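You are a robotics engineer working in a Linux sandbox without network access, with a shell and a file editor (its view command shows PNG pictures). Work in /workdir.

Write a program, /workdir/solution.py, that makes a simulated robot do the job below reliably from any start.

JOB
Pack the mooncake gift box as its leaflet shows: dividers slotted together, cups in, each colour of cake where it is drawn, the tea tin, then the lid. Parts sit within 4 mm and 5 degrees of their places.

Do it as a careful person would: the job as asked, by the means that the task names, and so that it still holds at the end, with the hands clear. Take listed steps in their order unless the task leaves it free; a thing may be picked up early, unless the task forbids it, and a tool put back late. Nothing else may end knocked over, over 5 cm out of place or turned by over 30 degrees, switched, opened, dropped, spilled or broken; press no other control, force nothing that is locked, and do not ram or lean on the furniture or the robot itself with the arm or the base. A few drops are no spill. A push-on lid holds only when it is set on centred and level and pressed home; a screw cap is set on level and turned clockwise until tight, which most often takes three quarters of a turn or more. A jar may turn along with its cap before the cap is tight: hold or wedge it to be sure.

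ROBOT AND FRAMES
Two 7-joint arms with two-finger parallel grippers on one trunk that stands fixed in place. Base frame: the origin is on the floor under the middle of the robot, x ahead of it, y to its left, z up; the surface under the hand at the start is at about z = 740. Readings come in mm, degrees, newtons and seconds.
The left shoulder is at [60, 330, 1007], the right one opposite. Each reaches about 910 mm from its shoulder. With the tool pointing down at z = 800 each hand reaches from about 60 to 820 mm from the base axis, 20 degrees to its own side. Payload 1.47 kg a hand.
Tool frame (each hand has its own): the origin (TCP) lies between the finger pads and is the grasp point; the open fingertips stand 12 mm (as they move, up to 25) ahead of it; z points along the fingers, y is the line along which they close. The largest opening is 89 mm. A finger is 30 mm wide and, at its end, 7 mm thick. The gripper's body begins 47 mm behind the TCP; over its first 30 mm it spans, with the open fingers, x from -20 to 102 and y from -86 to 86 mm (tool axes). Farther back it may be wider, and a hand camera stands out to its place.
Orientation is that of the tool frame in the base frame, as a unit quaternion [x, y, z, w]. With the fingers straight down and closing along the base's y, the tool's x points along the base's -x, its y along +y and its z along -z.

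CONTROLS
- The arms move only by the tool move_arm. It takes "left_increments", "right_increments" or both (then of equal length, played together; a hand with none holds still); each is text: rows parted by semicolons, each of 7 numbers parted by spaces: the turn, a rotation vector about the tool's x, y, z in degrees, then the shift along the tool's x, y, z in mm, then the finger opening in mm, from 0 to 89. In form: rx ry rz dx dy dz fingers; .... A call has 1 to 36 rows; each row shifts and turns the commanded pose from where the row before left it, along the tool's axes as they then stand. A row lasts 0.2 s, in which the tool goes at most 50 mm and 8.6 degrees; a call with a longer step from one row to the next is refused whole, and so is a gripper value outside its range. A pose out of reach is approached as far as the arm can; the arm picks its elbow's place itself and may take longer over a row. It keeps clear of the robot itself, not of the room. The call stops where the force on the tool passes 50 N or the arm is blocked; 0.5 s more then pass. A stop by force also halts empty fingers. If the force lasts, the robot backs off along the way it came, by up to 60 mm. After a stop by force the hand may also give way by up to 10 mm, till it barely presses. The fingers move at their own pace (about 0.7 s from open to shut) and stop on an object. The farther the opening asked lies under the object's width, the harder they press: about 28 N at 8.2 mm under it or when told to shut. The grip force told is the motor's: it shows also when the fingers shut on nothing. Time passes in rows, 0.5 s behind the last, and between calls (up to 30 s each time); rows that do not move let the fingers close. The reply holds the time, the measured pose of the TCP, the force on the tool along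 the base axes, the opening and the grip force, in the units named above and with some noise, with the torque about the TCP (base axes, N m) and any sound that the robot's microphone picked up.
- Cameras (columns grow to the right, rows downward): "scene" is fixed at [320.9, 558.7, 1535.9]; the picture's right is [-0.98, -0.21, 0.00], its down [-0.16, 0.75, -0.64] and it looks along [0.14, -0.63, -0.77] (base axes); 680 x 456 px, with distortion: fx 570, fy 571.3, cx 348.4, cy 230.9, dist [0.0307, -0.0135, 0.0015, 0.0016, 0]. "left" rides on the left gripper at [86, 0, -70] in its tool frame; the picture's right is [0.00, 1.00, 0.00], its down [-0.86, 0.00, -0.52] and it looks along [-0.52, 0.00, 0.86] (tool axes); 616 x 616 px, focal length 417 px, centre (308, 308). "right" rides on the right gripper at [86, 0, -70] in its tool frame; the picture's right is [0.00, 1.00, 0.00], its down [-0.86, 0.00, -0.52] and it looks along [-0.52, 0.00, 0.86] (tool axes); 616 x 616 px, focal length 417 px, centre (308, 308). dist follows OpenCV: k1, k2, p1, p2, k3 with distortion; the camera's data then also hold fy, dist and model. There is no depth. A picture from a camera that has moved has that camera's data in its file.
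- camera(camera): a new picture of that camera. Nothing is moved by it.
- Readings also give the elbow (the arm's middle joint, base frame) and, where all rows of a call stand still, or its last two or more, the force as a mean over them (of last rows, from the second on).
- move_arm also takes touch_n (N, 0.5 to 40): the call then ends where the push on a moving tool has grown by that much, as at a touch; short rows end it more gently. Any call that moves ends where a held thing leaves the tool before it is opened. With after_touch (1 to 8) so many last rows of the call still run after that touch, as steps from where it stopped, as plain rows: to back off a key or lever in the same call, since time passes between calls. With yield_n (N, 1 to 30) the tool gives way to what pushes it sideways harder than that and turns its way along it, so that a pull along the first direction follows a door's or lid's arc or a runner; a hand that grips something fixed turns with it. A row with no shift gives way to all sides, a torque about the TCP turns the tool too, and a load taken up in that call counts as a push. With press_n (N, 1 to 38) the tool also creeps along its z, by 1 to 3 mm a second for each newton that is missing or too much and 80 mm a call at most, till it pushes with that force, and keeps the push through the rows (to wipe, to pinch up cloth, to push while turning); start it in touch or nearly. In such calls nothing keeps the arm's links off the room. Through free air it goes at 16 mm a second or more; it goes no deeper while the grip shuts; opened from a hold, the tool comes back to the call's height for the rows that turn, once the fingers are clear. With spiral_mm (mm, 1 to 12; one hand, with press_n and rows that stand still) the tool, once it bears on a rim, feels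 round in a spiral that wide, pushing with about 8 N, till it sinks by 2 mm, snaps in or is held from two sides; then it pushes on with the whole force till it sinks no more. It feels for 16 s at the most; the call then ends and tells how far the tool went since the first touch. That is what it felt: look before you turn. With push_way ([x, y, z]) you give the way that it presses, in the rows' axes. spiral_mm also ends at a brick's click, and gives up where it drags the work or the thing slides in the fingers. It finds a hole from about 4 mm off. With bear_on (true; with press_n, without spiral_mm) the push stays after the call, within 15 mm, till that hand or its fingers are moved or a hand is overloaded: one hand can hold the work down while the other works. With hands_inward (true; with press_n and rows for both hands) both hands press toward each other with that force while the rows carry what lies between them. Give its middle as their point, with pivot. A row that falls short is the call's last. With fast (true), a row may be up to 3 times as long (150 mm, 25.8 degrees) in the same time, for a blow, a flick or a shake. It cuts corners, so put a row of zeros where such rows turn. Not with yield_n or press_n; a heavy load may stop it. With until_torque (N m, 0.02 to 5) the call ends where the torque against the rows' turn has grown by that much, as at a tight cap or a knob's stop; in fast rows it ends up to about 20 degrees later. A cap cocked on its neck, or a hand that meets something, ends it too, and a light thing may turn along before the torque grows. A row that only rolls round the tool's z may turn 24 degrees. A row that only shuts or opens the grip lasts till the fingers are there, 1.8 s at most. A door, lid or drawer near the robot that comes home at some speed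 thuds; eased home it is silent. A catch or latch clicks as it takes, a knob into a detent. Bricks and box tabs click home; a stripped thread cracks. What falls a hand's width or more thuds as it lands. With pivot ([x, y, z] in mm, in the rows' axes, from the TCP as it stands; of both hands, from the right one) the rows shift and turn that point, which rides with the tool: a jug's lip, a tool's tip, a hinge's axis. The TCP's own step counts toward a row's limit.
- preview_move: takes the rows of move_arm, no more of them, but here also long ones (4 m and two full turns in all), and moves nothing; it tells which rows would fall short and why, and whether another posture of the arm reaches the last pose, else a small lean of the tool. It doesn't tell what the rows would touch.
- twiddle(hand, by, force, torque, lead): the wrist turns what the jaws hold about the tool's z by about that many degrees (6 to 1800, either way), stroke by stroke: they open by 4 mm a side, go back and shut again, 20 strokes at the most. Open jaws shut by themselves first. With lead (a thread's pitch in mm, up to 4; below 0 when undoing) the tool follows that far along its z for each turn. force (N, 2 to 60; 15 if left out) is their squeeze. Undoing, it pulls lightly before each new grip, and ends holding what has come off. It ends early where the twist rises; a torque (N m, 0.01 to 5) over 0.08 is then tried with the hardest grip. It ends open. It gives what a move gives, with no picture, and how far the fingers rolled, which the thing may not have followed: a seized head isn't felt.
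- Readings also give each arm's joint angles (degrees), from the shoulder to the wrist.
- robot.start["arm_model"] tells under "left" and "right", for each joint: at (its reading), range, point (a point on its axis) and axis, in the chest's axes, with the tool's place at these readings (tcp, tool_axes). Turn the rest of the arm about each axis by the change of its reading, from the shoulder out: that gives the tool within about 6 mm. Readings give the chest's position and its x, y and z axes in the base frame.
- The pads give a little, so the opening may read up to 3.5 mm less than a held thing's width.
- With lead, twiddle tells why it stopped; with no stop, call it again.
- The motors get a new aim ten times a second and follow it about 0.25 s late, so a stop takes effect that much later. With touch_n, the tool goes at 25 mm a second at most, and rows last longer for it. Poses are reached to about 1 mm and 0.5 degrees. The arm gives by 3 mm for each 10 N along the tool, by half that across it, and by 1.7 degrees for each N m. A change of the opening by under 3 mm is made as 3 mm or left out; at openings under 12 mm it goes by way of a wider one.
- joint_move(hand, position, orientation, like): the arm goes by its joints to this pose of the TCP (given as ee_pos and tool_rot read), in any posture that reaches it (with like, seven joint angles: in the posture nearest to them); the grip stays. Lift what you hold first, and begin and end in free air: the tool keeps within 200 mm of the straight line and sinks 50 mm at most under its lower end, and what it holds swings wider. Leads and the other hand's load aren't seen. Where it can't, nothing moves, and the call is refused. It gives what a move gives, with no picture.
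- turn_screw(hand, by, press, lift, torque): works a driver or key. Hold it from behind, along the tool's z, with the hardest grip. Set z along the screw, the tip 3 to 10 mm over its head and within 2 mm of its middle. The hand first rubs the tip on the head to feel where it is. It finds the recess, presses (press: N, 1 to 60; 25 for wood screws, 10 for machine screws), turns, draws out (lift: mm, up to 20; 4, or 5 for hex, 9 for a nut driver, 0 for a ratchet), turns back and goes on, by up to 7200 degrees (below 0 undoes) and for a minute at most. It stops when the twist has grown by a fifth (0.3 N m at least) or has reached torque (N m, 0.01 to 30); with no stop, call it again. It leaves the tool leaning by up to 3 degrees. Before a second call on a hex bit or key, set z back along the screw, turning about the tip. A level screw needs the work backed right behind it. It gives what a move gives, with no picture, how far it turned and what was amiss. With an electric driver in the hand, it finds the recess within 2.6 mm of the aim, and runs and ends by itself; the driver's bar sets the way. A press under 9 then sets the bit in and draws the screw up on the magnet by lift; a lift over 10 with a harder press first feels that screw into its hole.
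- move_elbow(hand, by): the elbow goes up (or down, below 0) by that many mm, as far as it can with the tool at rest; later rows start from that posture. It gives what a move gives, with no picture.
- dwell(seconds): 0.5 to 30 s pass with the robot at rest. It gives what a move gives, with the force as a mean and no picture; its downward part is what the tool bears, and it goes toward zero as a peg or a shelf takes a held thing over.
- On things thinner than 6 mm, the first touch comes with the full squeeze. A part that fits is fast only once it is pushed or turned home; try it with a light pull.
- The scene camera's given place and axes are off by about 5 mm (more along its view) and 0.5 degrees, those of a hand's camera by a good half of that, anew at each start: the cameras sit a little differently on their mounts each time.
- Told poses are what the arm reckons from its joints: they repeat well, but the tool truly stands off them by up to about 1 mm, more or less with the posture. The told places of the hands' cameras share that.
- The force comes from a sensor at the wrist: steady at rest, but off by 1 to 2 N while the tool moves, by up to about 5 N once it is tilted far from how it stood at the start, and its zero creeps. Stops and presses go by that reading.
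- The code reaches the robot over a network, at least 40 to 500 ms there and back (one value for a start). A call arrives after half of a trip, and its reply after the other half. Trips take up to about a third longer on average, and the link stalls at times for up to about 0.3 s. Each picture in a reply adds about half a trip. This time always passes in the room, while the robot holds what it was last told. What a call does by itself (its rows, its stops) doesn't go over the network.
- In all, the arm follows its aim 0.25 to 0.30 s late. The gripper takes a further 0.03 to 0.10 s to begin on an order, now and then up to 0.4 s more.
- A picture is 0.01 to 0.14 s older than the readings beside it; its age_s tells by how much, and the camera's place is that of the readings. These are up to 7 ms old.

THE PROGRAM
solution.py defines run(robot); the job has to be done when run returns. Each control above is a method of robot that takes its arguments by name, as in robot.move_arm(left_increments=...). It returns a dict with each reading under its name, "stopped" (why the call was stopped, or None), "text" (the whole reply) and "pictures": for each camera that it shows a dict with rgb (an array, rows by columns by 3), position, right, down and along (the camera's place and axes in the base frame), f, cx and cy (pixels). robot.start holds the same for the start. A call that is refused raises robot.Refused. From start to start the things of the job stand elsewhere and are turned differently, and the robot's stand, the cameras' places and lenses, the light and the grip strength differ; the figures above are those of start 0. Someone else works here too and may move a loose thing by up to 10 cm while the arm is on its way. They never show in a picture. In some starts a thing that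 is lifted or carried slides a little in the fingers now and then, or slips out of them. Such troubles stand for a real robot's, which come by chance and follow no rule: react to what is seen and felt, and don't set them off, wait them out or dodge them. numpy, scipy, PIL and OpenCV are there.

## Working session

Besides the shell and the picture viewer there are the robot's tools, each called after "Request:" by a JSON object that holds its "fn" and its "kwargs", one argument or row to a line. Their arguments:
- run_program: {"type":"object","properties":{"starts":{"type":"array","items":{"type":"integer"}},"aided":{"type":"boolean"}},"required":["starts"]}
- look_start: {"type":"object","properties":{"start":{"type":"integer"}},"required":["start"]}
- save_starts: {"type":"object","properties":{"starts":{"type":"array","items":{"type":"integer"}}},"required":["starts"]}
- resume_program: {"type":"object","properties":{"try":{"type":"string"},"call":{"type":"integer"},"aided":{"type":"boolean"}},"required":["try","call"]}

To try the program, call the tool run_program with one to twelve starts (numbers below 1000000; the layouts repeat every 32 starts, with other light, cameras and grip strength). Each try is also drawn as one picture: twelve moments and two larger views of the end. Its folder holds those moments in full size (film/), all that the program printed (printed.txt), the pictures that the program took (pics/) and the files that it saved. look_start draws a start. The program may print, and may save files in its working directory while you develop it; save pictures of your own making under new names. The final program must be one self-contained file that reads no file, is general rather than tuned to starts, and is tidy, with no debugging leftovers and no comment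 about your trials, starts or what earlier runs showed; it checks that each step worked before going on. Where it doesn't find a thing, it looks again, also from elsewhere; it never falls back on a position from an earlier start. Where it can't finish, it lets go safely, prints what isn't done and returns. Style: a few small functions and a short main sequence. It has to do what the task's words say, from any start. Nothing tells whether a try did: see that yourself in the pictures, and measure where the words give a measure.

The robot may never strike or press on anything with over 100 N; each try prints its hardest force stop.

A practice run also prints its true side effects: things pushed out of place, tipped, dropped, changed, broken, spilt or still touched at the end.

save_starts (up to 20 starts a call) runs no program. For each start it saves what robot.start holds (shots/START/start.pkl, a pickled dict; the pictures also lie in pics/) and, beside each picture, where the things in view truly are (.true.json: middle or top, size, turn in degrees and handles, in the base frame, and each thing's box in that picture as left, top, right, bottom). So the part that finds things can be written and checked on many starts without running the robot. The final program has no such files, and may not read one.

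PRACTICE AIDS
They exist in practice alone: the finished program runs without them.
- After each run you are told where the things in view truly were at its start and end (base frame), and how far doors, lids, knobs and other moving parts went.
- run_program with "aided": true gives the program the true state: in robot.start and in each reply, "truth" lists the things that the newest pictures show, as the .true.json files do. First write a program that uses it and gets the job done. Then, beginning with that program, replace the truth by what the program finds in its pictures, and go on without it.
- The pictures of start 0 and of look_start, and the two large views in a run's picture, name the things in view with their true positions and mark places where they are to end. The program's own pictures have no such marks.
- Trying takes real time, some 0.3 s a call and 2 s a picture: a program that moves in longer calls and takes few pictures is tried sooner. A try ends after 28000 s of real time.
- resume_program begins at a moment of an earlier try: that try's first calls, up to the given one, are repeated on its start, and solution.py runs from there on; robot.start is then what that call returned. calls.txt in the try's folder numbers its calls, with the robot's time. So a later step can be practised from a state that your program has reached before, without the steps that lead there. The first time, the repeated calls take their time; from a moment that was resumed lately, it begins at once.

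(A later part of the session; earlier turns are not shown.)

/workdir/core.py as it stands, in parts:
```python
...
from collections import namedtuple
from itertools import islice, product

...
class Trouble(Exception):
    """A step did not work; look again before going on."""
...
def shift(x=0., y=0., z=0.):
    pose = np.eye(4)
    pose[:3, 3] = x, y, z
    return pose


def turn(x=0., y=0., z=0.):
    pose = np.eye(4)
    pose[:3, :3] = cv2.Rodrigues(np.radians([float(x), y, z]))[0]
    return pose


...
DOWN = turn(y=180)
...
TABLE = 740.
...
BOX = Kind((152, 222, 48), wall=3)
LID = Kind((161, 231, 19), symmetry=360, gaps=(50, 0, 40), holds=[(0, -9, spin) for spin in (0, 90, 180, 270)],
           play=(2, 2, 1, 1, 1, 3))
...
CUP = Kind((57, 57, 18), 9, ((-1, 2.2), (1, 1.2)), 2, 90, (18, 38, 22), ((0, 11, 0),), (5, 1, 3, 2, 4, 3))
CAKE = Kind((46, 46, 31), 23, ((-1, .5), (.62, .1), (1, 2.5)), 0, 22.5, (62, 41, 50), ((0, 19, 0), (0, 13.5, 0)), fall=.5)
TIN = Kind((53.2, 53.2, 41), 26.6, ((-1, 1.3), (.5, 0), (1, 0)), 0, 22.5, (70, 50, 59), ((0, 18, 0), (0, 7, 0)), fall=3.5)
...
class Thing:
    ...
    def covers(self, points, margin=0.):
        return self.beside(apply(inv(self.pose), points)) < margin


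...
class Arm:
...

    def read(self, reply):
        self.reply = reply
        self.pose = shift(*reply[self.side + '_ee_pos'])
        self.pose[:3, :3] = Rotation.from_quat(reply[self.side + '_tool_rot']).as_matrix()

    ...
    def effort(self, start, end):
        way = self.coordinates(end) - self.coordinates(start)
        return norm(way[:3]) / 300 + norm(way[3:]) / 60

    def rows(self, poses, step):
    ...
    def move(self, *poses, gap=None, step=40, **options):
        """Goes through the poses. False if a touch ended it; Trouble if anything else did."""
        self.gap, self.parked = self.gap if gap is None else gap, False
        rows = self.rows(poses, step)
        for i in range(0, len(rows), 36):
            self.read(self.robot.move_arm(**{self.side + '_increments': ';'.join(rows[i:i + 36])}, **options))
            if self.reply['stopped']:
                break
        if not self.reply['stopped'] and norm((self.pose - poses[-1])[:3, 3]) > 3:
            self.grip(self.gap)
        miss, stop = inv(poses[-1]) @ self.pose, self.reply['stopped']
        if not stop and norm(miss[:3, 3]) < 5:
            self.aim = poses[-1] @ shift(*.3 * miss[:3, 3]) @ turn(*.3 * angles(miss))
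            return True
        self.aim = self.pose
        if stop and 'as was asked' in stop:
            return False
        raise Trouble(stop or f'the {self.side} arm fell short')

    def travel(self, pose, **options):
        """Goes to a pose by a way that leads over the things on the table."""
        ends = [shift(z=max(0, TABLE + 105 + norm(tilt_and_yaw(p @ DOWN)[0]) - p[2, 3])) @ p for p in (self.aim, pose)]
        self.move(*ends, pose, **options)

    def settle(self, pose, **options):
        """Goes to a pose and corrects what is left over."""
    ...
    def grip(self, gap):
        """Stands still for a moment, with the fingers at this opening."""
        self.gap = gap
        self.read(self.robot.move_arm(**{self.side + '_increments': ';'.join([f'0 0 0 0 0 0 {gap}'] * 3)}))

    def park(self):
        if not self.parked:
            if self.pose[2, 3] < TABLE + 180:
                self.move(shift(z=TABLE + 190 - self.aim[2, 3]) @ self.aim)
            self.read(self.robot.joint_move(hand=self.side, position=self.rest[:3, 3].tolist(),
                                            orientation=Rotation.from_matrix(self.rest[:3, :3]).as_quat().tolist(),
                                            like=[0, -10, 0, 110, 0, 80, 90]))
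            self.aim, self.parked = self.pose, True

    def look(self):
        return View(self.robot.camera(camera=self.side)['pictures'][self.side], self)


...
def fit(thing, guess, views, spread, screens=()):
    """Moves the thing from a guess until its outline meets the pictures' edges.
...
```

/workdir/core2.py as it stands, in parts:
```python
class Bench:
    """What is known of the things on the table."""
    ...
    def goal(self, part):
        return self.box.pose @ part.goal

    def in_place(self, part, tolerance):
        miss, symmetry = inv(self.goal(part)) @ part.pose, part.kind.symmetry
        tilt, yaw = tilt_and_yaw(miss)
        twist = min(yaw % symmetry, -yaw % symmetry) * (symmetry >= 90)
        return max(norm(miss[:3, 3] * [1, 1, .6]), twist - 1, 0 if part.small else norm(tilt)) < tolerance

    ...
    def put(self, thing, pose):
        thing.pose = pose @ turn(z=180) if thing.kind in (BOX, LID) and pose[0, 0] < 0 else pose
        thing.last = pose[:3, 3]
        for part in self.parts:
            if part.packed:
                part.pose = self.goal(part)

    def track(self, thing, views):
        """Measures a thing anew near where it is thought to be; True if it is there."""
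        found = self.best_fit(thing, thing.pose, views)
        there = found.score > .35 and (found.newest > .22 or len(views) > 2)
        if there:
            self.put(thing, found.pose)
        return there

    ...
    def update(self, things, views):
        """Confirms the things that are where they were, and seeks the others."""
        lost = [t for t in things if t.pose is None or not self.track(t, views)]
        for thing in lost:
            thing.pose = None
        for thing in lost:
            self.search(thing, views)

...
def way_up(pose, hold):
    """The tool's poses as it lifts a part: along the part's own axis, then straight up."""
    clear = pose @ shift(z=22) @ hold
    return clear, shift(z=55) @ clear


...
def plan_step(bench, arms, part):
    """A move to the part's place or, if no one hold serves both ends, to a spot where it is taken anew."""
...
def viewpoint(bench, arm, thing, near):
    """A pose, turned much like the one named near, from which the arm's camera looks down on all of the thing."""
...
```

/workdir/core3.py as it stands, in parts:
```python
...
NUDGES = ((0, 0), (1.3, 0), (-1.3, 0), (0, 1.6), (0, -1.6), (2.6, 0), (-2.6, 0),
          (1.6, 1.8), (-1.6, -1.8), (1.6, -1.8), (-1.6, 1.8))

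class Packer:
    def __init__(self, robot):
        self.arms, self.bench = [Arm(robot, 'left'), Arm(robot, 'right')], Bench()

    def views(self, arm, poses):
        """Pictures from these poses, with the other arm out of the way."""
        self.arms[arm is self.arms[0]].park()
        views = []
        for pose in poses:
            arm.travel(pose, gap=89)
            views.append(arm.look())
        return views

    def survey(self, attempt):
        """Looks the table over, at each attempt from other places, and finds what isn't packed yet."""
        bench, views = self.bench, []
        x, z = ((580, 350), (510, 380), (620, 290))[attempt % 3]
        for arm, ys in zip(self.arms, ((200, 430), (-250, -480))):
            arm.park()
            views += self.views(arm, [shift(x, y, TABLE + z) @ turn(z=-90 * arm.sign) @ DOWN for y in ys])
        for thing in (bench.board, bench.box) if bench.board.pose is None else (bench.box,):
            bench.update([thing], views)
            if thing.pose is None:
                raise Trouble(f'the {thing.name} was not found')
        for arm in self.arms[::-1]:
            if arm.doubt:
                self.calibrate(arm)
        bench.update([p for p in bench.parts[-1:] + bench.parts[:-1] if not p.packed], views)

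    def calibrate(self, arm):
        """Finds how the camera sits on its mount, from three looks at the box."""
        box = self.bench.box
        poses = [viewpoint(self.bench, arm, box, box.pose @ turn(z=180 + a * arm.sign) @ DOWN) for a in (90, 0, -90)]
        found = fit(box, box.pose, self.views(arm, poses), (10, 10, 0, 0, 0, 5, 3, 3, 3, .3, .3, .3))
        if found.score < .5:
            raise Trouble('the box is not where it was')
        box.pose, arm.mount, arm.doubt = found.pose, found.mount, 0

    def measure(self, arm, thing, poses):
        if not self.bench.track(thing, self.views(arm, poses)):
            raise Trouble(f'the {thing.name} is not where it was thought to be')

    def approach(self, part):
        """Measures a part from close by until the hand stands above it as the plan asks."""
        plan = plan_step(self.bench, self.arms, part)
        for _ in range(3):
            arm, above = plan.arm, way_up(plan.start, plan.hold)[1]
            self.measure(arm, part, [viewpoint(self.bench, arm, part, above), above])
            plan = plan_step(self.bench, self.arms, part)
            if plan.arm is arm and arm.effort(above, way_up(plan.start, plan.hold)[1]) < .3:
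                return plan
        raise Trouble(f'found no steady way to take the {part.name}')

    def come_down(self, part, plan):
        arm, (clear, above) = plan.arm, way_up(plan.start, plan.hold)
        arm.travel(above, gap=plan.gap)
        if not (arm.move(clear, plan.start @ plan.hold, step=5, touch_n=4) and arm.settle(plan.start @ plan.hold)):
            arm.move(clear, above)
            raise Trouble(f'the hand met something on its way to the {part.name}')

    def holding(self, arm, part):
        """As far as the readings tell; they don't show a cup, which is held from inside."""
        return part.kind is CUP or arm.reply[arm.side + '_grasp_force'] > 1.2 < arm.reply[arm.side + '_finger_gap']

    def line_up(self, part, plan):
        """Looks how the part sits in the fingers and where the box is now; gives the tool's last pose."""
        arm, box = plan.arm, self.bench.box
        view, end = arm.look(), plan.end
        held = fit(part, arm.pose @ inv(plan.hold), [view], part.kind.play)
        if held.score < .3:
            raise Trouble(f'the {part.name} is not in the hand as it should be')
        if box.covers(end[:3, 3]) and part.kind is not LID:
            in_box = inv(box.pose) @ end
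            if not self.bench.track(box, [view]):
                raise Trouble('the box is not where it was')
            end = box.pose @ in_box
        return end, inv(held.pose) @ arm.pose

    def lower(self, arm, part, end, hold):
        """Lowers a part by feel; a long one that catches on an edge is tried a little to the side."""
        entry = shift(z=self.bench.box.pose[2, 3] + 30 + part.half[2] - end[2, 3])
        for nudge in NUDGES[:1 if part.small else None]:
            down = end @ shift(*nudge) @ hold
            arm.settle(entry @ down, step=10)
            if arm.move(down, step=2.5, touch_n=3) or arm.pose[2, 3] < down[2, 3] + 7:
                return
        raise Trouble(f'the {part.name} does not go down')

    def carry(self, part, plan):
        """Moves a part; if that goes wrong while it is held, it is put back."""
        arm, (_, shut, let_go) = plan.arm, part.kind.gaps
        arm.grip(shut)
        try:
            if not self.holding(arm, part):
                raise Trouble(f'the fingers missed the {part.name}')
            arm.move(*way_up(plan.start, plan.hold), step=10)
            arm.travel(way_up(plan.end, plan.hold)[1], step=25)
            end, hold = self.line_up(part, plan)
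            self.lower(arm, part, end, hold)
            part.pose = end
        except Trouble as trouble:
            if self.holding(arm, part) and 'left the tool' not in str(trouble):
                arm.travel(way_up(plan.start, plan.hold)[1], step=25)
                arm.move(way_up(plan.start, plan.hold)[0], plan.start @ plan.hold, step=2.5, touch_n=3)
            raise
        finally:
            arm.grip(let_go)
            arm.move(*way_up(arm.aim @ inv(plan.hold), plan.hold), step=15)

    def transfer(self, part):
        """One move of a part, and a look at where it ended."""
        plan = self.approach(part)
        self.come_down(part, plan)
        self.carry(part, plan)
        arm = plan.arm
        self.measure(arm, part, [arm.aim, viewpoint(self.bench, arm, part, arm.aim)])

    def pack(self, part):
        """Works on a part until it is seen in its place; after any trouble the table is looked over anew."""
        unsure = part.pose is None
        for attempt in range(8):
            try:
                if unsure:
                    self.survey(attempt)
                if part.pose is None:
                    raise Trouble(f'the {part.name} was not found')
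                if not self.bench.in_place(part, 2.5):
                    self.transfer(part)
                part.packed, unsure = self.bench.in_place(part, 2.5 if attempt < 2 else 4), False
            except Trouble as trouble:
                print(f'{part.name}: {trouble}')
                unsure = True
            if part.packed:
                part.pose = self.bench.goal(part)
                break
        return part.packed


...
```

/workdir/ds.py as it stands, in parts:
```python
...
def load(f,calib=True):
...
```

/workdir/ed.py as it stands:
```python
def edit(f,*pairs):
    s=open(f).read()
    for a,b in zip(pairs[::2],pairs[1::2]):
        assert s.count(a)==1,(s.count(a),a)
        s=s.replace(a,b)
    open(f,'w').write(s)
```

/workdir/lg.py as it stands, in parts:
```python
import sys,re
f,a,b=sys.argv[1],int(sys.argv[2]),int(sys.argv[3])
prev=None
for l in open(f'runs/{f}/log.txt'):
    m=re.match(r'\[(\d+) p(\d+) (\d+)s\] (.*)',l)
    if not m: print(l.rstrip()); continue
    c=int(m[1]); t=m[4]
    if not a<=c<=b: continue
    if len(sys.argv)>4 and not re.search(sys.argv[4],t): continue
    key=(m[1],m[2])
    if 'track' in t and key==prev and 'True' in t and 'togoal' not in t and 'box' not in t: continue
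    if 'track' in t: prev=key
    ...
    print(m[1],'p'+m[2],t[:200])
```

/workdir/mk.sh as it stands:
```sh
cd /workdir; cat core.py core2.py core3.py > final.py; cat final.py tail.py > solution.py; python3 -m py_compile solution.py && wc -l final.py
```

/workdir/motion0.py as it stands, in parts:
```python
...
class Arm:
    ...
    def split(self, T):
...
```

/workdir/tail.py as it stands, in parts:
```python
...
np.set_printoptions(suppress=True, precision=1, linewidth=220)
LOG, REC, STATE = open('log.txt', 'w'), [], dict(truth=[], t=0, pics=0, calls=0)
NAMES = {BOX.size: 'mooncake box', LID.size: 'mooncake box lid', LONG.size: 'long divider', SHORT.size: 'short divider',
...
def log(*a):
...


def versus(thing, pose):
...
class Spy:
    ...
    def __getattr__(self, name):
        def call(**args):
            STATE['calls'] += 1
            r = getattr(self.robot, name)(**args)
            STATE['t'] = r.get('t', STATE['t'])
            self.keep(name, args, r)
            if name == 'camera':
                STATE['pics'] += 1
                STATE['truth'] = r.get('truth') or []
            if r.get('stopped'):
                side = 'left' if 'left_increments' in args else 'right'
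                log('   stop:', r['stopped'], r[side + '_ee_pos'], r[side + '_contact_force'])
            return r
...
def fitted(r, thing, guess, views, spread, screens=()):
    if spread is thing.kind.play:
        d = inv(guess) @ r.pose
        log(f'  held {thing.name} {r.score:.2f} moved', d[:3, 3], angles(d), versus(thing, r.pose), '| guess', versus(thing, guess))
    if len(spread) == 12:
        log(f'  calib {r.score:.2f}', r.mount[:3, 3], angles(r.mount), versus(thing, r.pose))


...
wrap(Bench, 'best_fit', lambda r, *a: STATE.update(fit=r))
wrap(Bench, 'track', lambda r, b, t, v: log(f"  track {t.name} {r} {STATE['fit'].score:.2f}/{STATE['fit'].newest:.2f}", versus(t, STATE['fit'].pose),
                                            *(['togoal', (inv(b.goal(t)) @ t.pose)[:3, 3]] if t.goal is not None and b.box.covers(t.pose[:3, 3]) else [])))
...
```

View /workdir/pics/a.png

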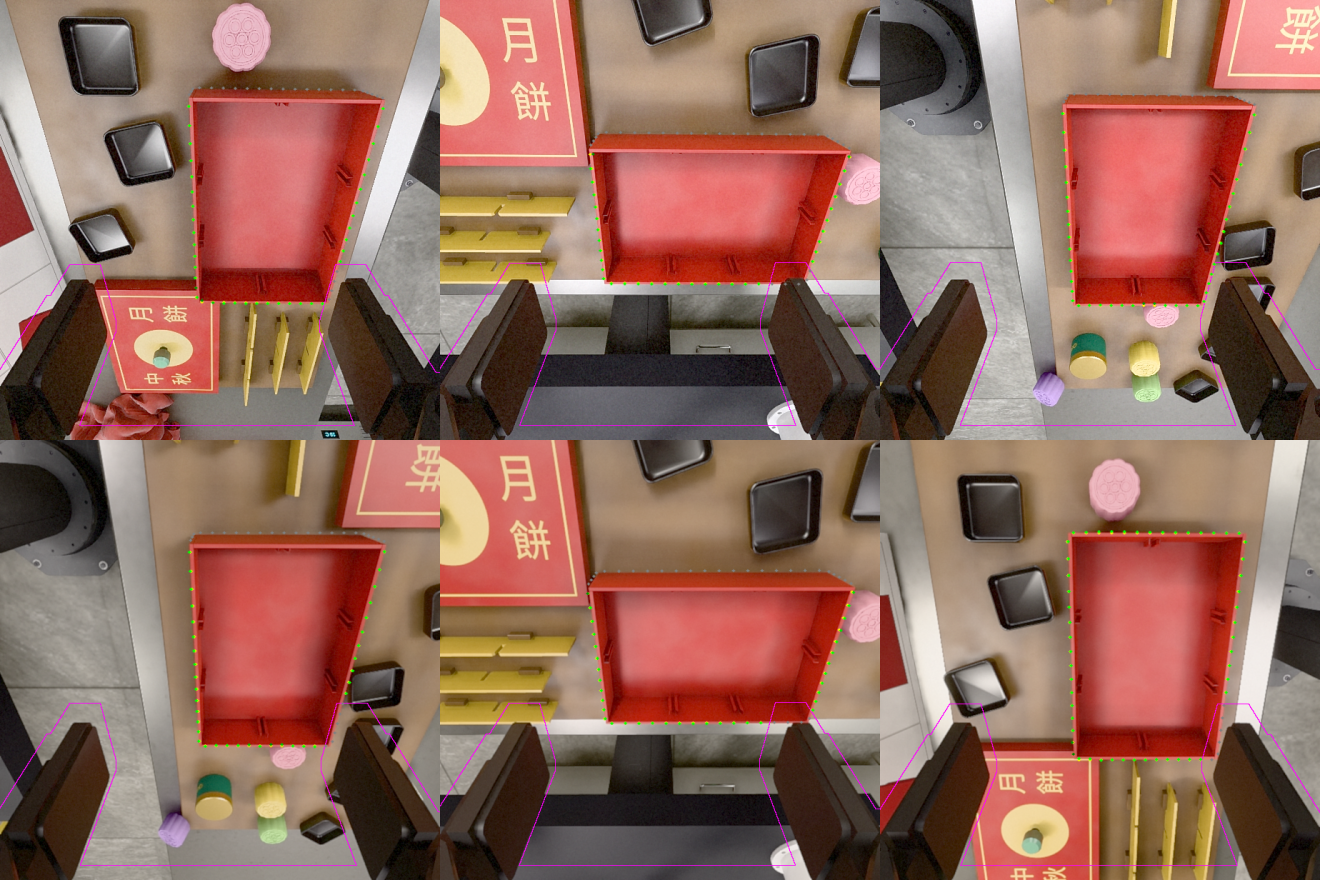

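```bash
cd /workdir && cat > e3.py <<'EOF'
from ed import edit
edit('core.py',
"""    def read(self, reply):
        self.reply = reply
""","""    def call(self, control, **arguments):
        try:
            self.read(control(**arguments))
        except self.robot.Refused as refusal:
            raise Trouble(refusal)

    def read(self, reply):
        self.reply = reply
""",
"""self.read(self.robot.move_arm(**{self.side + '_increments': ';'.join(rows[i:i + 36])}, **options))""",
"""self.call(self.robot.move_arm, **{self.side + '_increments': ';'.join(rows[i:i + 36])}, **options)""",
"""self.read(self.robot.move_arm(**{self.side + '_increments': ';'.join([f'0 0 0 0 0 0 {gap}'] * 3)}))""",
"""self.call(self.robot.move_arm, **{self.side + '_increments': ';'.join([f'0 0 0 0 0 0 {gap}'] * 3)})""",
"""            self.read(self.robot.joint_move(hand=self.side, position=self.rest[:3, 3].tolist(),
                                            orientation=Rotation.from_matrix(self.rest[:3, :3]).as_quat().tolist(),
                                            like=[0, -10, 0, 110, 0, 80, 90]))
""","""            self.call(self.robot.joint_move, hand=self.side, position=self.rest[:3, 3].tolist(),
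                      orientation=Rotation.from_matrix(self.rest[:3, :3]).as_quat().tolist(),
                      like=[0, -10, 0, 110, 0, 80, 90])
""",
"(62, 41, 50)","(62, 41, 51)")
edit('core2.py',
"""        there = found.score > .35 and (found.newest > .22 or len(views) > 2)
""","""        there = (found.score > .35 and (found.newest > .22 or len(views) > 2)
                 and (found.weakest > .3 or thing.kind not in (BOX, LID)))
""")
s=open('core3.py').read()
a=s.index("class Packer:")
s=s[:a]+'''class Packer:
    def __init__(self, robot):
        self.arms, self.bench = [Arm(robot, 'left'), Arm(robot, 'right')], Bench()
        self.lookouts = cycle(((580, 350, 90), (510, 380, 110), (620, 290, 70)))

    def views(self, arm, poses):
        """Pictures from these poses, with the other arm out of the way."""
        self.arms[arm is self.arms[0]].park()
        views = []
        for pose in poses:
            arm.travel(pose, gap=89)
            views.append(arm.look())
        return views

    def survey(self):
        """Looks the table over, each time from other places, and finds what isn't packed yet."""
        bench, views, (x, z, yaw) = self.bench, [], next(self.lookouts)
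        for arm, ys in zip(self.arms, ((200, 430), (-250, -480))):
            arm.park()
            views += self.views(arm, [shift(x, y, TABLE + z) @ turn(z=-yaw * arm.sign) @ DOWN for y in ys])
        for thing in (bench.board, bench.box) if bench.board.pose is None else (bench.box,):
            bench.update([thing], views)
            if thing.pose is None:
                raise Trouble(f'the {thing.name} was not found')
        for arm in self.arms[::-1]:
            self.calibrate(arm)
        bench.update([p for p in bench.parts[-1:] + bench.parts[:-1] if not p.packed], views)

    def calibrate(self, arm):
        """Measures the box, and how the camera sits on its mount, in three looks."""
        box = self.bench.box
        poses = [viewpoint(self.bench, arm, box, box.pose @ turn(z=180 + a * arm.sign) @ DOWN) for a in (90, 0, -90)]
        found = fit(box, box.pose, self.views(arm, poses), (10, 10, 0, 0, 0, 5, 3, 3, 3, .3, .3, .3))
        if found.weakest < .4:
            raise Trouble('the box is not where it was')
        self.bench.put(box, found.pose)
        arm.mount, arm.doubt = arm.mount @ found.mount, 0

    def measure(self, thing, views):
        if not self.bench.track(thing, views):
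            raise Trouble(f'the {thing.name} is not where it was thought to be')

    def approach(self, part):
        """Measures a part from close by until the hand stands above it as the plan asks."""
        plan = plan_step(self.bench, self.arms, part)
        for _ in range(3):
            arm, above = plan.arm, way_up(plan.start, plan.hold)[1]
            self.measure(part, self.views(arm, [viewpoint(self.bench, arm, part, above), above]))
            plan = plan_step(self.bench, self.arms, part)
            if plan.arm is arm and arm.effort(above, way_up(plan.start, plan.hold)[1]) < .3:
                return plan
        raise Trouble(f'found no steady way to take the {part.name}')

    def come_down(self, part, plan):
        arm, grasp, (clear, above) = plan.arm, plan.start @ plan.hold, way_up(plan.start, plan.hold)
        arm.travel(above, gap=plan.gap)
        if arm.move(clear, grasp, step=5, touch_n=4):
            arm.settle(grasp)
        if norm((arm.pose - grasp)[:3, 3]) > 3:
            arm.move(clear, above)
            raise Trouble(f'the hand met something on its way to the {part.name}')

    def holding(self, arm, part):
        """As far as the readings tell; they don't show a cup, which is held from inside."""
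        return part.kind is CUP or arm.reply[arm.side + '_grasp_force'] > 1.2 < arm.reply[arm.side + '_finger_gap']

    def check_hold(self, part, plan):
        """Looks that the box is still there, and how the part now sits in the fingers."""
        arm, box = plan.arm, self.bench.box
        view, expected = arm.look(), arm.pose @ inv(plan.hold)
        held = fit(part, expected, [view], part.kind.play)
        if held.score < .3:
            raise Trouble(f'the {part.name} is not in the hand as it should be')
        over_box = box.covers(plan.end[:3, 3]) and part.kind is not LID
        if over_box and fit(box, box.pose, [view], (4, 4, 0, 0, 0, 1)).weakest < .2:
            raise Trouble('the box is not where it was')
        unmoved = part.small and norm((held.pose - expected)[:3, 3]) < 3.5
        return plan.hold if unmoved else inv(held.pose) @ arm.pose

    def lower(self, arm, part, end, hold):
        """Lowers a part by feel; if it catches on an edge, it is tried a little to the side."""
        entry = shift(z=self.bench.box.pose[2, 3] + 30 + part.half[2] - end[2, 3])
        for nudge in NUDGES:
            down = end @ shift(*nudge) @ hold
            arm.settle(entry @ down, step=10)
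            if arm.move(down, step=2.5, touch_n=3) or arm.pose[2, 3] < down[2, 3] + 7:
                return
        raise Trouble(f'the {part.name} does not go down')

    def carry(self, part, plan):
        """Moves a part; if that goes wrong while it is held, it is put back."""
        arm, (_, shut, let_go) = plan.arm, part.kind.gaps
        arm.grip(shut)
        try:
            if not self.holding(arm, part):
                raise Trouble(f'the fingers missed the {part.name}')
            arm.move(*way_up(plan.start, plan.hold), step=10)
            arm.travel(way_up(plan.end, plan.hold)[1], step=25)
            self.lower(arm, part, plan.end, self.check_hold(part, plan))
            part.pose = plan.end
        except Trouble as trouble:
            if self.holding(arm, part) and 'left the tool' not in str(trouble):
                arm.travel(way_up(plan.start, plan.hold)[1], step=25)
                arm.move(way_up(plan.start, plan.hold)[0], plan.start @ plan.hold, step=2.5, touch_n=3)
            raise
        finally:
            arm.grip(let_go)
            arm.move(*way_up(arm.aim @ inv(plan.hold), plan.hold), step=15)

    def transfer(self, part):
        """One move of a part, and a look at where it and the box are then."""
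        bench, plan = self.bench, self.approach(part)
        self.come_down(part, plan)
        self.carry(part, plan)
        arm = plan.arm
        views = self.views(arm, [arm.aim, viewpoint(bench, arm, part, arm.aim)])
        if part.kind is not LID:
            self.measure(bench.box, self.views(arm, [viewpoint(bench, arm, bench.box, arm.aim)]))
        self.measure(part, views)

    def pack(self, part):
        """Works on a part until it is seen in its place; after any trouble the table is looked over anew."""
        unsure = part.pose is None
        for attempt in range(8):
            try:
                if unsure:
                    self.survey()
                if part.pose is None:
                    raise Trouble(f'the {part.name} was not found')
                if not self.bench.in_place(part, 2.5):
                    self.transfer(part)
                part.packed, unsure = self.bench.in_place(part, 3 if attempt < 2 else 4), False
            except Trouble as trouble:
                print(f'{part.name}: {trouble}')
                unsure = True
            if part.packed:
                part.pose = self.bench.goal(part)
                break
        return part.packed


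def run(robot):
    packer = Packer(robot)
    if not all(packer.pack(part) for part in packer.bench.parts):
        print('Not done:', ', '.join(part.name for part in packer.bench.parts if not part.packed))
    for arm in packer.arms:
        with suppress(Trouble):
            arm.park()
'''
open('core3.py','w').write(s)
edit('core.py',"from itertools import islice, product","from contextlib import suppress\nfrom itertools import cycle, islice, product")
edit('tail.py',"""    if len(spread) == 12:""","""    if tuple(spread) == (4, 4, 0, 0, 0, 1):
        log(f'  hoverbox {r.score:.2f}/{r.weakest:.2f}', versus(thing, r.pose))
    if len(spread) == 12:""",
"log(f'  calib {r.score:.2f}'","log(f'  calib {r.score:.2f}/{r.weakest:.2f}'",
"{STATE['fit'].newest:.2f}\"","{STATE['fit'].newest:.2f}/{STATE['fit'].weakest:.2f}\"",
"""            STATE['t'] = r.get('t', STATE['t'])
""","""            STATE['t'] = r.get('t', STATE['t'])
            if r.get('sound') or r.get('sounds'):
                log('   sound:', r.get('sound') or r.get('sounds'))
""",
"""                STATE['truth'] = r.get('truth') or []
""","""                STATE['truth'] = (r.get('truth') or []) + [t for t in STATE['last'] if STATE['t'] - t['when'] < 8]
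                STATE['last'] = [{**t, 'when': STATE['t']} for t in r.get('truth') or []]
""","dict(truth=[], t=0","dict(truth=[], last=[], t=0")
EOF
python3 e3.py && sh mk.sh && python3 -c "
import pickle
R=pickle.load(open('runs/011_start2/rec.pkl','rb'))
print({k for n,a,r in R for k in r})
import re
print({l[:80] for n,a,r in R for l in r['text'].split('\n') if not re.match(r'(left|right|chest|t:)',l)})" | cut -c1-1500
```

```text
752 final.py
{'text', 'left_grasp_force', 'right_tool_rot', 'arm_model', 'right_torque', 'right_mean force', 'right_grasp_force', 'stopped in row 21 (left hand)', 'stopped in row 14 (right hand)', 'left_elbow', 'right_elbow', "left joints allow a turn about the tool's z of", 'left_joint angles', 'left_contact_force', 'stopped in row 11 (left hand)', 'left_mean force', 'left_ee_pos', 'stopped in row 20 (right hand)', 'stopped in row 5 (left hand)', 'left_tool_rot', 'truth', 't', 'right_ee_pos', 'right_contact_force', 'chest axes', "right joints allow a turn about the tool's z of", 'stopped in row 19 (right hand)', 'left_finger_gap', 'chest position', 'stopped in row 21 (right hand)', 'left_torque', 'stopped in row 9 (left hand)', 'right_joint angles', 'right_finger_gap', 'stopped', 'taken', 'pictures', 'stopped in row 15 (right hand)'}
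{'stopped in row 11 (left hand): the force on the tool changed by as much as was a', 'stopped in row 9 (left hand): the force on the tool changed by as much as was as', 'stopped in row 21 (left hand): the force on the tool changed by as much as was a', 'stopped in row 14 (right hand): the force on the tool changed by as much as was ', 'stopped in row 15 (right hand): the force on the tool changed by as much as was ', 'taken', 'stopped in row 5 (left hand): the force on the tool changed by as much as was as', 'stopped in row 19 (right hand): the force on the tool changed by as much as was ', 'stopped in row 20 (right hand): the force on the tool changed by as much as was ', 'stopped in row 21 (right hand): the force on the tool changed by as much as was '}
```

```bash
cd /workdir && python3 - <<'EOF'
from ed import edit
edit('tail.py',"""            if r.get('sound') or r.get('sounds'):
                log('   sound:', r.get('sound') or r.get('sounds'))
""","""            for line in r['text'].split('\\n'):
                if not line.startswith(('left', 'right', 'chest', 't:', 'stopped in', 'taken')):
                    log('   said:', line[:200])
""")
EOF
sh mk.sh
```

```text
752 final.py
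```

Request:
{"fn": "run_program", "kwargs": {
  "starts": [1,3,4,5,6,7,8,11],
  "aided": true
}}

```text
start 1: the program ran to its end; ended at 1198 s after 638 calls; force stops 0; side effects: gift pink broken; picture: runs/012_start1/film.png
truly, at the start (base frame, mm): long divider middle [550.0, 258.0, 770.0], turned -90.0 degrees; short divider middle [460.0, 259.0, 770.0], turned -90.0 degrees; short divider middle [505.0, 258.0, 770.0], turned -90.0 degrees; cake cup middle [693.0, 52.0, 761.0], turned -90.0 degrees; mooncake middle [570.0, -349.0, 767.0], turned 83.0 degrees; cake cup middle [725.0, -93.0, 761.0], turned 170.0 degrees; mooncake middle [571.0, -193.0, 767.0], turned 162.0 degrees; cake cup middle [763.0, -374.0, 758.0], turned 80.0 degrees; mooncake middle [765.0, -282.0, 767.0], turned 82.0 degrees; cake cup middle [652.0, -215.0, 761.0], turned 127.0 degrees; mooncake middle [467.0, -316.0, 767.0], turned -34.0 degrees; cake cup middle [656.0, -330.0, 761.0], turned -99.0 degrees; mooncake middle [431.0, -33.0, 767.0], turned -178.0 degrees; tea tin middle [481.0, -236.0, 772.0], turned -90.0 degrees; mooncake box lid middle [675.0, 242.0, 774.0], turned -90.0 degrees; mooncake box middle [543.0, 8.0, 776.0], turned -90.0 degrees
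truly, at the end (base frame, mm): long divider middle [544.0, 9.0, 774.0], turned -90.0 degrees; short divider middle [544.0, 45.0, 774.0], turned 180.0 degrees; short divider middle [544.0, -28.0, 774.0], turned -180.0 degrees; cake cup middle [508.0, -63.0, 765.0], turned -90.0 degrees; mooncake middle [570.0, -349.0, 767.0], turned 83.0 degrees; cake cup middle [584.0, -65.0, 765.0], turned -90.0 degrees; mooncake middle [570.0, -194.0, 767.0], turned 163.0 degrees; cake cup middle [507.0, 81.0, 765.0], turned 90.0 degrees; mooncake middle [582.0, -66.0, 775.0], turned 60.0 degrees; cake cup middle [584.0, 82.0, 765.0], turned -180.0 degrees; mooncake middle [468.0, -316.0, 767.0], turned -34.0 degrees; cake cup middle [583.0, 7.0, 765.0], turned -90.0 degrees; mooncake middle [431.0, -33.0, 767.0], turned -178.0 degrees; tea tin middle [481.0, -236.0, 772.0], turned -90.0 degrees; mooncake box lid middle [675.0, 242.0, 774.0], turned -90.0 degrees
short divider: the short divider does not go down
pink cake: the fingers missed the pink cake
pink cake: the fingers missed the pink cake
pink cake: the fingers missed the pink cake
pink cake: the fingers missed the pink cake
pink cake: the fingers missed the pink cake
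pink cake: the fingers missed the pink cake
pink cake: the fingers missed the pink cake
pink cake: the fingers missed the pink cake
Not done: pink cake, green cake, white cake, purple cake, tea tin, lid

start 3: the program ran to its end; ended at 914 s after 553 calls; force stops 0; side effects: none; picture: runs/012_start3/film.png
truly, at the start (base frame, mm): long divider middle [516.0, 132.0, 770.0], turned -92.0 degrees; short divider middle [426.0, 136.0, 770.0], turned -92.0 degrees; short divider middle [471.0, 134.0, 770.0], turned -92.0 degrees; cake cup middle [652.0, -95.0, 761.0], turned 167.0 degrees; mooncake middle [524.0, -498.0, 765.0], turned -169.0 degrees; cake cup middle [649.0, -169.0, 761.0], turned -92.0 degrees; mooncake middle [362.0, -400.0, 764.0], turned 151.0 degrees; cake cup middle [651.0, -251.0, 761.0], turned 147.0 degrees; mooncake middle [559.0, -373.0, 767.0], turned -142.0 degrees; cake cup middle [725.0, -397.0, 758.0], turned 15.0 degrees; mooncake middle [444.0, -497.0, 764.0], turned 173.0 degrees; cake cup middle [638.0, -439.0, 761.0], turned -92.0 degrees; mooncake middle [519.0, -284.0, 767.0], turned -12.0 degrees; tea tin middle [464.0, -381.0, 772.0], turned 124.0 degrees; mooncake box lid middle [639.0, 133.0, 774.0], turned -92.0 degrees; mooncake box middle [501.0, -118.0, 776.0], turned -92.0 degrees
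truly, at the end (base frame, mm): mooncake box lid middle [502.0, -118.0, 806.0], turned -92.0 degrees; mooncake box middle [501.0, -119.0, 776.0], turned -92.0 degrees
long divider: the long divider is not in the hand as it should be
long divider: the long divider is not in the hand as it should be
short divider: the short divider is not in the hand as it should be

start 4: the program ran to its end; ended at 936 s after 579 calls; force stops 0; side effects: gift box was pushed out of place; staff shirt was pushed out of place; picture: runs/012_start4/film.png
truly, at the start (base frame, mm): long divider middle [582.0, 258.0, 770.0], turned -86.0 degrees; short divider middle [492.0, 252.0, 770.0], turned -86.0 degrees; short divider middle [537.0, 255.0, 770.0], turned -86.0 degrees; cake cup middle [716.0, 64.0, 761.0], turned 110.0 degrees; mooncake middle [580.0, -353.0, 767.0], turned 108.0 degrees; cake cup middle [766.0, -24.0, 761.0], turned 97.0 degrees; mooncake middle [465.0, -37.0, 762.0], turned -10.0 degrees; cake cup middle [762.0, -104.0, 761.0], turned -65.0 degrees; mooncake middle [556.0, -183.0, 767.0], turned 169.0 degrees; cake cup middle [756.0, -207.0, 761.0], turned -86.0 degrees; mooncake middle [759.0, -331.0, 767.0], turned -92.0 degrees; cake cup middle [836.0, -296.0, 761.0], turned 133.0 degrees; mooncake middle [679.0, -323.0, 767.0], turned 143.0 degrees; tea tin middle [479.0, -326.0, 767.0], turned 180.0 degrees; mooncake box lid middle [708.0, 251.0, 774.0], turned -86.0 degrees; mooncake box middle [592.0, 8.0, 776.0], turned -86.0 degrees
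truly, at the end (base frame, mm): long divider middle [588.0, 221.0, 796.0], turned -90.0 degrees; short divider middle [494.0, 394.0, 770.0], turned -88.0 degrees; short divider middle [538.0, 415.0, 770.0], turned -88.0 degrees; cake cup middle [711.0, 197.0, 761.0], turned 108.0 degrees; mooncake middle [561.0, -215.0, 767.0], turned 106.0 degrees; cake cup middle [758.0, 108.0, 761.0], turned 95.0 degrees; mooncake middle [451.0, 0.0, 755.0], turned 63.0 degrees; cake cup middle [751.0, 28.0, 761.0], turned -67.0 degrees; mooncake middle [543.0, -43.0, 767.0], turned 168.0 degrees; cake cup middle [742.0, -75.0, 761.0], turned -88.0 degrees; mooncake middle [740.0, -199.0, 767.0], turned -94.0 degrees; cake cup middle [818.0, -166.0, 761.0], turned 131.0 degrees; mooncake middle [661.0, -188.0, 767.0], turned 141.0 degrees; tea tin middle [462.0, -301.0, 760.0], turned -130.0 degrees; mooncake box lid middle [736.0, 436.0, 774.0], turned -106.0 degrees; mooncake box middle [590.0, 222.0, 776.0], turned -88.0 degrees
long divider: the left arm fell short
long divider: the long divider does not go down
long divider: the long divider does not go down
long divider: the long divider does not go down
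long divider: the long divider does not go down
long divider: the long divider does not go down
long divider: the long divider is not in the hand as it should be
long divider: the long divider is not in the hand as it should be
Not done: long divider, short divider, short divider, cup for the yellow cake, cup for the pink cake, cup for the green cake, cup for the white cake, cup for the purple cake, yellow cake, pink cake, green cake, white cake, purple cake, tea tin, lid

start 5: the program ran to its end; ended at 267 s after 132 calls; force stops 0; side effects: none; picture: runs/012_start5/film.png
truly, at the start (base frame, mm): long divider middle [534.0, 270.0, 770.0], turned -85.0 degrees; short divider middle [444.0, 262.0, 770.0], turned -85.0 degrees; short divider middle [489.0, 266.0, 770.0], turned -85.0 degrees; cake cup middle [695.0, 77.0, 761.0], turned -85.0 degrees; mooncake middle [645.0, -342.0, 767.0], turned -110.0 degrees; cake cup middle [685.0, -8.0, 761.0], turned 105.0 degrees; mooncake middle [486.0, -154.0, 767.0], turned -72.0 degrees; cake cup middle [728.0, -104.0, 761.0], turned 40.0 degrees; mooncake middle [625.0, -216.0, 767.0], turned 33.0 degrees; cake cup middle [711.0, -256.0, 761.0], turned -172.0 degrees; mooncake middle [519.0, -364.0, 764.0], turned -57.0 degrees; cake cup middle [803.0, -311.0, 761.0], turned -138.0 degrees; mooncake middle [617.0, -135.0, 767.0], turned -115.0 degrees; tea tin middle [508.0, -229.0, 772.0], turned -85.0 degrees; mooncake box lid middle [660.0, 264.0, 774.0], turned -85.0 degrees; mooncake box middle [549.0, 20.0, 776.0], turned -85.0 degrees
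truly, at the end (base frame, mm): long divider middle [534.0, 270.0, 770.0], turned -85.0 degrees; short divider middle [444.0, 262.0, 770.0], turned -85.0 degrees; short divider middle [489.0, 266.0, 770.0], turned -85.0 degrees; cake cup middle [695.0, 77.0, 761.0], turned -85.0 degrees; mooncake middle [645.0, -342.0, 767.0], turned -110.0 degrees; cake cup middle [685.0, -8.0, 761.0], turned 105.0 degrees; mooncake middle [486.0, -154.0, 767.0], turned -72.0 degrees; cake cup middle [728.0, -104.0, 761.0], turned 40.0 degrees; mooncake middle [625.0, -216.0, 767.0], turned 33.0 degrees; cake cup middle [711.0, -256.0, 761.0], turned -172.0 degrees; mooncake middle [519.0, -364.0, 764.0], turned -57.0 degrees; cake cup middle [803.0, -311.0, 761.0], turned -138.0 degrees; mooncake middle [617.0, -135.0, 767.0], turned -115.0 degrees; tea tin middle [508.0, -229.0, 772.0], turned -85.0 degrees; mooncake box lid middle [660.0, 264.0, 774.0], turned -85.0 degrees
long divider: the box is not where it was
long divider: the box is not where it was
long divider: the box is not where it was
long divider: the box is not where it was
long divider: the box is not where it was
long divider: the box is not where it was
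long divider: the box is not where it was
long divider: the box is not where it was
Not done: long divider, short divider, short divider, cup for the yellow cake, cup for the pink cake, cup for the green cake, cup for the white cake, cup for the purple cake, yellow cake, pink cake, green cake, white cake, purple cake, tea tin, lid

start 6: the program ran to its end; ended at 777 s after 476 calls; force stops 0; side effects: none; picture: runs/012_start6/film.png
truly, at the start (base frame, mm): long divider middle [530.0, 246.0, 770.0], turned -96.0 degrees; short divider middle [441.0, 254.0, 770.0], turned -96.0 degrees; short divider middle [486.0, 250.0, 770.0], turned -96.0 degrees; cake cup middle [654.0, 27.0, 761.0], turned -96.0 degrees; mooncake middle [504.0, -390.0, 763.0], turned -123.0 degrees; cake cup middle [686.0, -72.0, 761.0], turned 174.0 degrees; mooncake middle [382.0, -151.0, 767.0], turned 18.0 degrees; cake cup middle [637.0, -152.0, 761.0], turned -96.0 degrees; mooncake middle [528.0, -247.0, 767.0], turned 19.0 degrees; cake cup middle [696.0, -379.0, 759.0], turned -85.0 degrees; mooncake middle [339.0, -325.0, 763.0], turned 13.0 degrees; cake cup middle [687.0, -282.0, 761.0], turned -87.0 degrees; mooncake middle [373.0, -26.0, 764.0], turned 74.0 degrees; tea tin middle [417.0, -241.0, 772.0], turned -96.0 degrees; mooncake box lid middle [653.0, 218.0, 774.0], turned -96.0 degrees; mooncake box middle [501.0, -3.0, 776.0], turned -96.0 degrees
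truly, at the end (base frame, mm): mooncake box lid middle [502.0, 0.0, 806.0], turned -95.0 degrees
cup for the purple cake: the cup for the purple cake is not in the hand as it should be

start 7: the program ran to its end; ended at 782 s after 499 calls; force stops 0; side effects: none; picture: runs/012_start7/film.png
truly, at the start (base frame, mm): long divider middle [506.0, 254.0, 770.0], turned -85.0 degrees; short divider middle [417.0, 246.0, 770.0], turned -85.0 degrees; short divider middle [461.0, 250.0, 770.0], turned -85.0 degrees; cake cup middle [667.0, 61.0, 761.0], turned -85.0 degrees; mooncake middle [614.0, -319.0, 767.0], turned 180.0 degrees; cake cup middle [675.0, -29.0, 761.0], turned -85.0 degrees; mooncake middle [411.0, -178.0, 764.0], turned 8.0 degrees; cake cup middle [682.0, -118.0, 761.0], turned -85.0 degrees; mooncake middle [777.0, -242.0, 764.0], turned -15.0 degrees; cake cup middle [666.0, -200.0, 761.0], turned 125.0 degrees; mooncake middle [481.0, -370.0, 767.0], turned 157.0 degrees; cake cup middle [745.0, -332.0, 761.0], turned -132.0 degrees; mooncake middle [563.0, -213.0, 767.0], turned -41.0 degrees; tea tin middle [481.0, -245.0, 772.0], turned -85.0 degrees; mooncake box lid middle [632.0, 249.0, 774.0], turned -85.0 degrees; mooncake box middle [522.0, 4.0, 776.0], turned -85.0 degrees
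truly, at the end (base frame, mm): mooncake box lid middle [521.0, 6.0, 806.0], turned -86.0 degrees
tea tin: stopped in row 6 (right hand): the held thing left the tool; the commanded pose is now the measured one

start 8: the program ran to its end; ended at 1433 s after 790 calls; force stops 0; side effects: gift box was pushed out of place; picture: runs/012_start8/film.png
truly, at the start (base frame, mm): long divider middle [549.0, 221.0, 770.0], turned -88.0 degrees; short divider middle [459.0, 217.0, 770.0], turned -88.0 degrees; short divider middle [504.0, 219.0, 770.0], turned -88.0 degrees; cake cup middle [703.0, 22.0, 761.0], turned -88.0 degrees; mooncake middle [593.0, -353.0, 767.0], turned -88.0 degrees; cake cup middle [728.0, -57.0, 761.0], turned -23.0 degrees; mooncake middle [429.0, -148.0, 763.0], turned 44.0 degrees; cake cup middle [741.0, -160.0, 761.0], turned -113.0 degrees; mooncake middle [600.0, -287.0, 767.0], turned -15.0 degrees; cake cup middle [586.0, -195.0, 761.0], turned -92.0 degrees; mooncake middle [490.0, -384.0, 767.0], turned -134.0 degrees; cake cup middle [762.0, -394.0, 761.0], turned 32.0 degrees; mooncake middle [759.0, -313.0, 767.0], turned -2.0 degrees; tea tin middle [505.0, -277.0, 772.0], turned -88.0 degrees; mooncake box lid middle [675.0, 211.0, 774.0], turned -88.0 degrees; mooncake box middle [555.0, -29.0, 776.0], turned -88.0 degrees
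truly, at the end (base frame, mm): long divider middle [584.0, 15.0, 774.0], turned -90.0 degrees; short divider middle [584.0, 52.0, 774.0], turned 180.0 degrees; short divider middle [584.0, -21.0, 774.0], turned 180.0 degrees; cake cup middle [623.0, 86.0, 765.0], turned -91.0 degrees; mooncake middle [620.0, 88.0, 775.0], turned -90.0 degrees; cake cup middle [618.0, 14.0, 765.0], turned -1.0 degrees; mooncake middle [621.0, 13.0, 775.0], turned 41.0 degrees; cake cup middle [618.0, -58.0, 765.0], turned -91.0 degrees; mooncake middle [620.0, -59.0, 775.0], turned -16.0 degrees; cake cup middle [545.0, 88.0, 765.0], turned 180.0 degrees; mooncake middle [545.0, 87.0, 775.0], turned -129.0 degrees; cake cup middle [546.0, -56.0, 765.0], turned 90.0 degrees; mooncake middle [546.0, -58.0, 775.0], turned 0.0 degrees; tea tin middle [545.0, 13.0, 776.0], turned -111.0 degrees; mooncake box lid middle [673.0, 234.0, 798.0], turned -92.0 degrees
short divider: the short divider does not go down
lid: the lid does not go down
lid: the lid is not where it was thought to be
lid: the lid is not where it was thought to be
lid: the lid is not where it was thought to be
lid: the lid is not where it was thought to be
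lid: the lid is not where it was thought to be
lid: the lid is not where it was thought to be
lid: the lid is not where it was thought to be
Not done: lid

start 11: the program ran to its end; ended at 800 s after 414 calls; force stops 0; side effects: none; picture: runs/012_start11/film.png
truly, at the start (base frame, mm): long divider middle [617.0, 91.0, 770.0], turned -95.0 degrees; short divider middle [528.0, 99.0, 770.0], turned -95.0 degrees; short divider middle [572.0, 95.0, 770.0], turned -95.0 degrees; cake cup middle [769.0, -120.0, 761.0], turned 62.0 degrees; mooncake middle [616.0, -502.0, 767.0], turned 61.0 degrees; cake cup middle [734.0, -217.0, 761.0], turned -95.0 degrees; mooncake middle [446.0, -314.0, 763.0], turned 126.0 degrees; cake cup middle [706.0, -548.0, 759.0], turned -11.0 degrees; mooncake middle [489.0, -518.0, 767.0], turned -115.0 degrees; cake cup middle [734.0, -324.0, 761.0], turned 39.0 degrees; mooncake middle [452.0, -230.0, 763.0], turned -16.0 degrees; cake cup middle [763.0, -476.0, 761.0], turned 87.0 degrees; mooncake middle [631.0, -328.0, 767.0], turned -90.0 degrees; tea tin middle [467.0, -434.0, 772.0], turned 12.0 degrees; mooncake box lid middle [740.0, 64.0, 774.0], turned -95.0 degrees; mooncake box middle [589.0, -158.0, 776.0], turned -95.0 degrees
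truly, at the end (base frame, mm): mooncake box lid middle [587.0, -157.0, 806.0], turned -95.0 degrees; mooncake box middle [587.0, -158.0, 776.0], turned -96.0 degrees
```

```bash
cd /workdir && python3 lg.py 012_start4 24 75 | cut -c1-210; echo; python3 lg.py 012_start5 0 40 | cut -c1-170
```

```text
24 p12  calib 0.94/0.91 [2.5 -1.9 0.2] [0.1 0.1 -0.] [593.3 7.6 776.] tilt 0 ERR [1.3 -0.4 0.] tt 0 dyaw -0.6
24 p12  search lid [709.7 249.2 761.5] 0
24 p12  search long divider [583.3 256.9 770.] 0
24 p12  search short divider [493.6 252.1 770.] 0
24 p12  search short divider [538.5 254.7 770.] 0
24 p12  search cup/yellow cake [832.8 -292.5 761.] 0
24 p12  search cup/pink cake [753.9 -205.6 761.] 0
24 p12  search cup/green cake [716.9 63.3 761.] 0
24 p12  search cup/white cake [759.6 -102.7 761.] 0
24 p12  search cup/purple cake [765.4 -24.5 761.] 0
24 p12  search yellow cake [555.1 -180.2 767.5] 0
24 p12  search pink cake [464.7 -36.4 763.4] 24
24 p12  search green cake [579. -350.7 767.5] 0
24 p12  search white cake [677.7 -320.1 767.5] 0
24 p12  search purple cake [756.8 -328. 767.5] 0
24 p12  search tea tin [477.9 -323.6 766.4] 18
28 p14  track long divider True 0.91/0.96/0.89 [583.1 258.7 770.] tilt 0 ERR [1.1 0.7 0.] tt 0 dyaw -0.5
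28 p14 PLAN long divider left lean 0 [-9.9 103.3 457.8] [-32.6 126.1 560.3] to [593.3 7.6 774.]
33 p14  grip 0: 2.8 25.2 [584.3 238.4 796.7] [-0.1, 0.0, -0.1]
36 p15  held long divider 0.88 moved [-0.3 -0. -0.] [-0. -0. 0.] [593.2 6.8 851.6] tilt 0 ERR [0.2 0.8 3.6] tt 3 dyaw 0.3 | g ERR [0.2 1.1 3.6] tt 3 dyaw 0.3
36 p15  hoverbox 0.92/0.89 [593.3 8.6 776.] tilt 0 ERR [1.3 0.6 0.] tt 0 dyaw -0.6
41 p15  stop: touch row 5 [594.9, -12.6, 844.6] [-0.9, 0.3, 1.2]
46 p15  stop: touch row 18 [595.1, -10.8, 810.0] [-0.1, 0.3, 0.2]
50 p15  stop: touch row 5 [594.8, -13.2, 843.0] [-0.3, 0.2, -0.2]
53 p15  stop: touch row 20 [593.1, -12.7, 808.6] [0.1, -0.2, 0.6]
57 p15  stop: touch row 11 [596.3, -12.7, 829.6] [-0.7, 0.2, -0.2]
62 p15  stop: touch row 20 [594.3, -10.4, 808.5] [-0.4, 0.3, 0.2]
67 p15  stop: touch row 5 [594.7, -15.1, 844.2] [-0.4, 0.3, 0.6]
69 p15  stop: touch row 10 [592.4, -10.4, 831.4] [-0.3, 0.2, 0.4]
72 p15  stop: touch row 5 [596.7, -13.1, 843.5] [-0.7, 0.3, 1.0]
74 p15  stop: touch row 19 [596.6, -10.1, 809.2] [-0.3, -0.2, 0.2]

11 p6  search board [604.1 21.7 746.] 0
11 p6  search box [655.6 279. 776.] 0
17 p9  calib 0.44/0.40 [-2.4 -1. -1.1] [0.1 -0.1 -0.] [658.9 275.9 776.] tilt 0 ERR [109.9 255.9 0.] tt 0 dyaw -0.7
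17 p9 TROUBLE the box is not where it was
27 p13  track box True 0.77/0.00/0.66 [651.6 277.6 776.] tilt 0 ERR [102.6 257.6 0.] tt 0 dyaw -0.8
33 p16  calib 0.51/0.27 [-1.8 0.9 -2.6] [-0. -0. 0.] [656.9 281.8 776.] tilt 0 ERR [107.9 261.8 0.] tt 0 dyaw -1.1
33 p16 TROUBLE the box is not where it was
```

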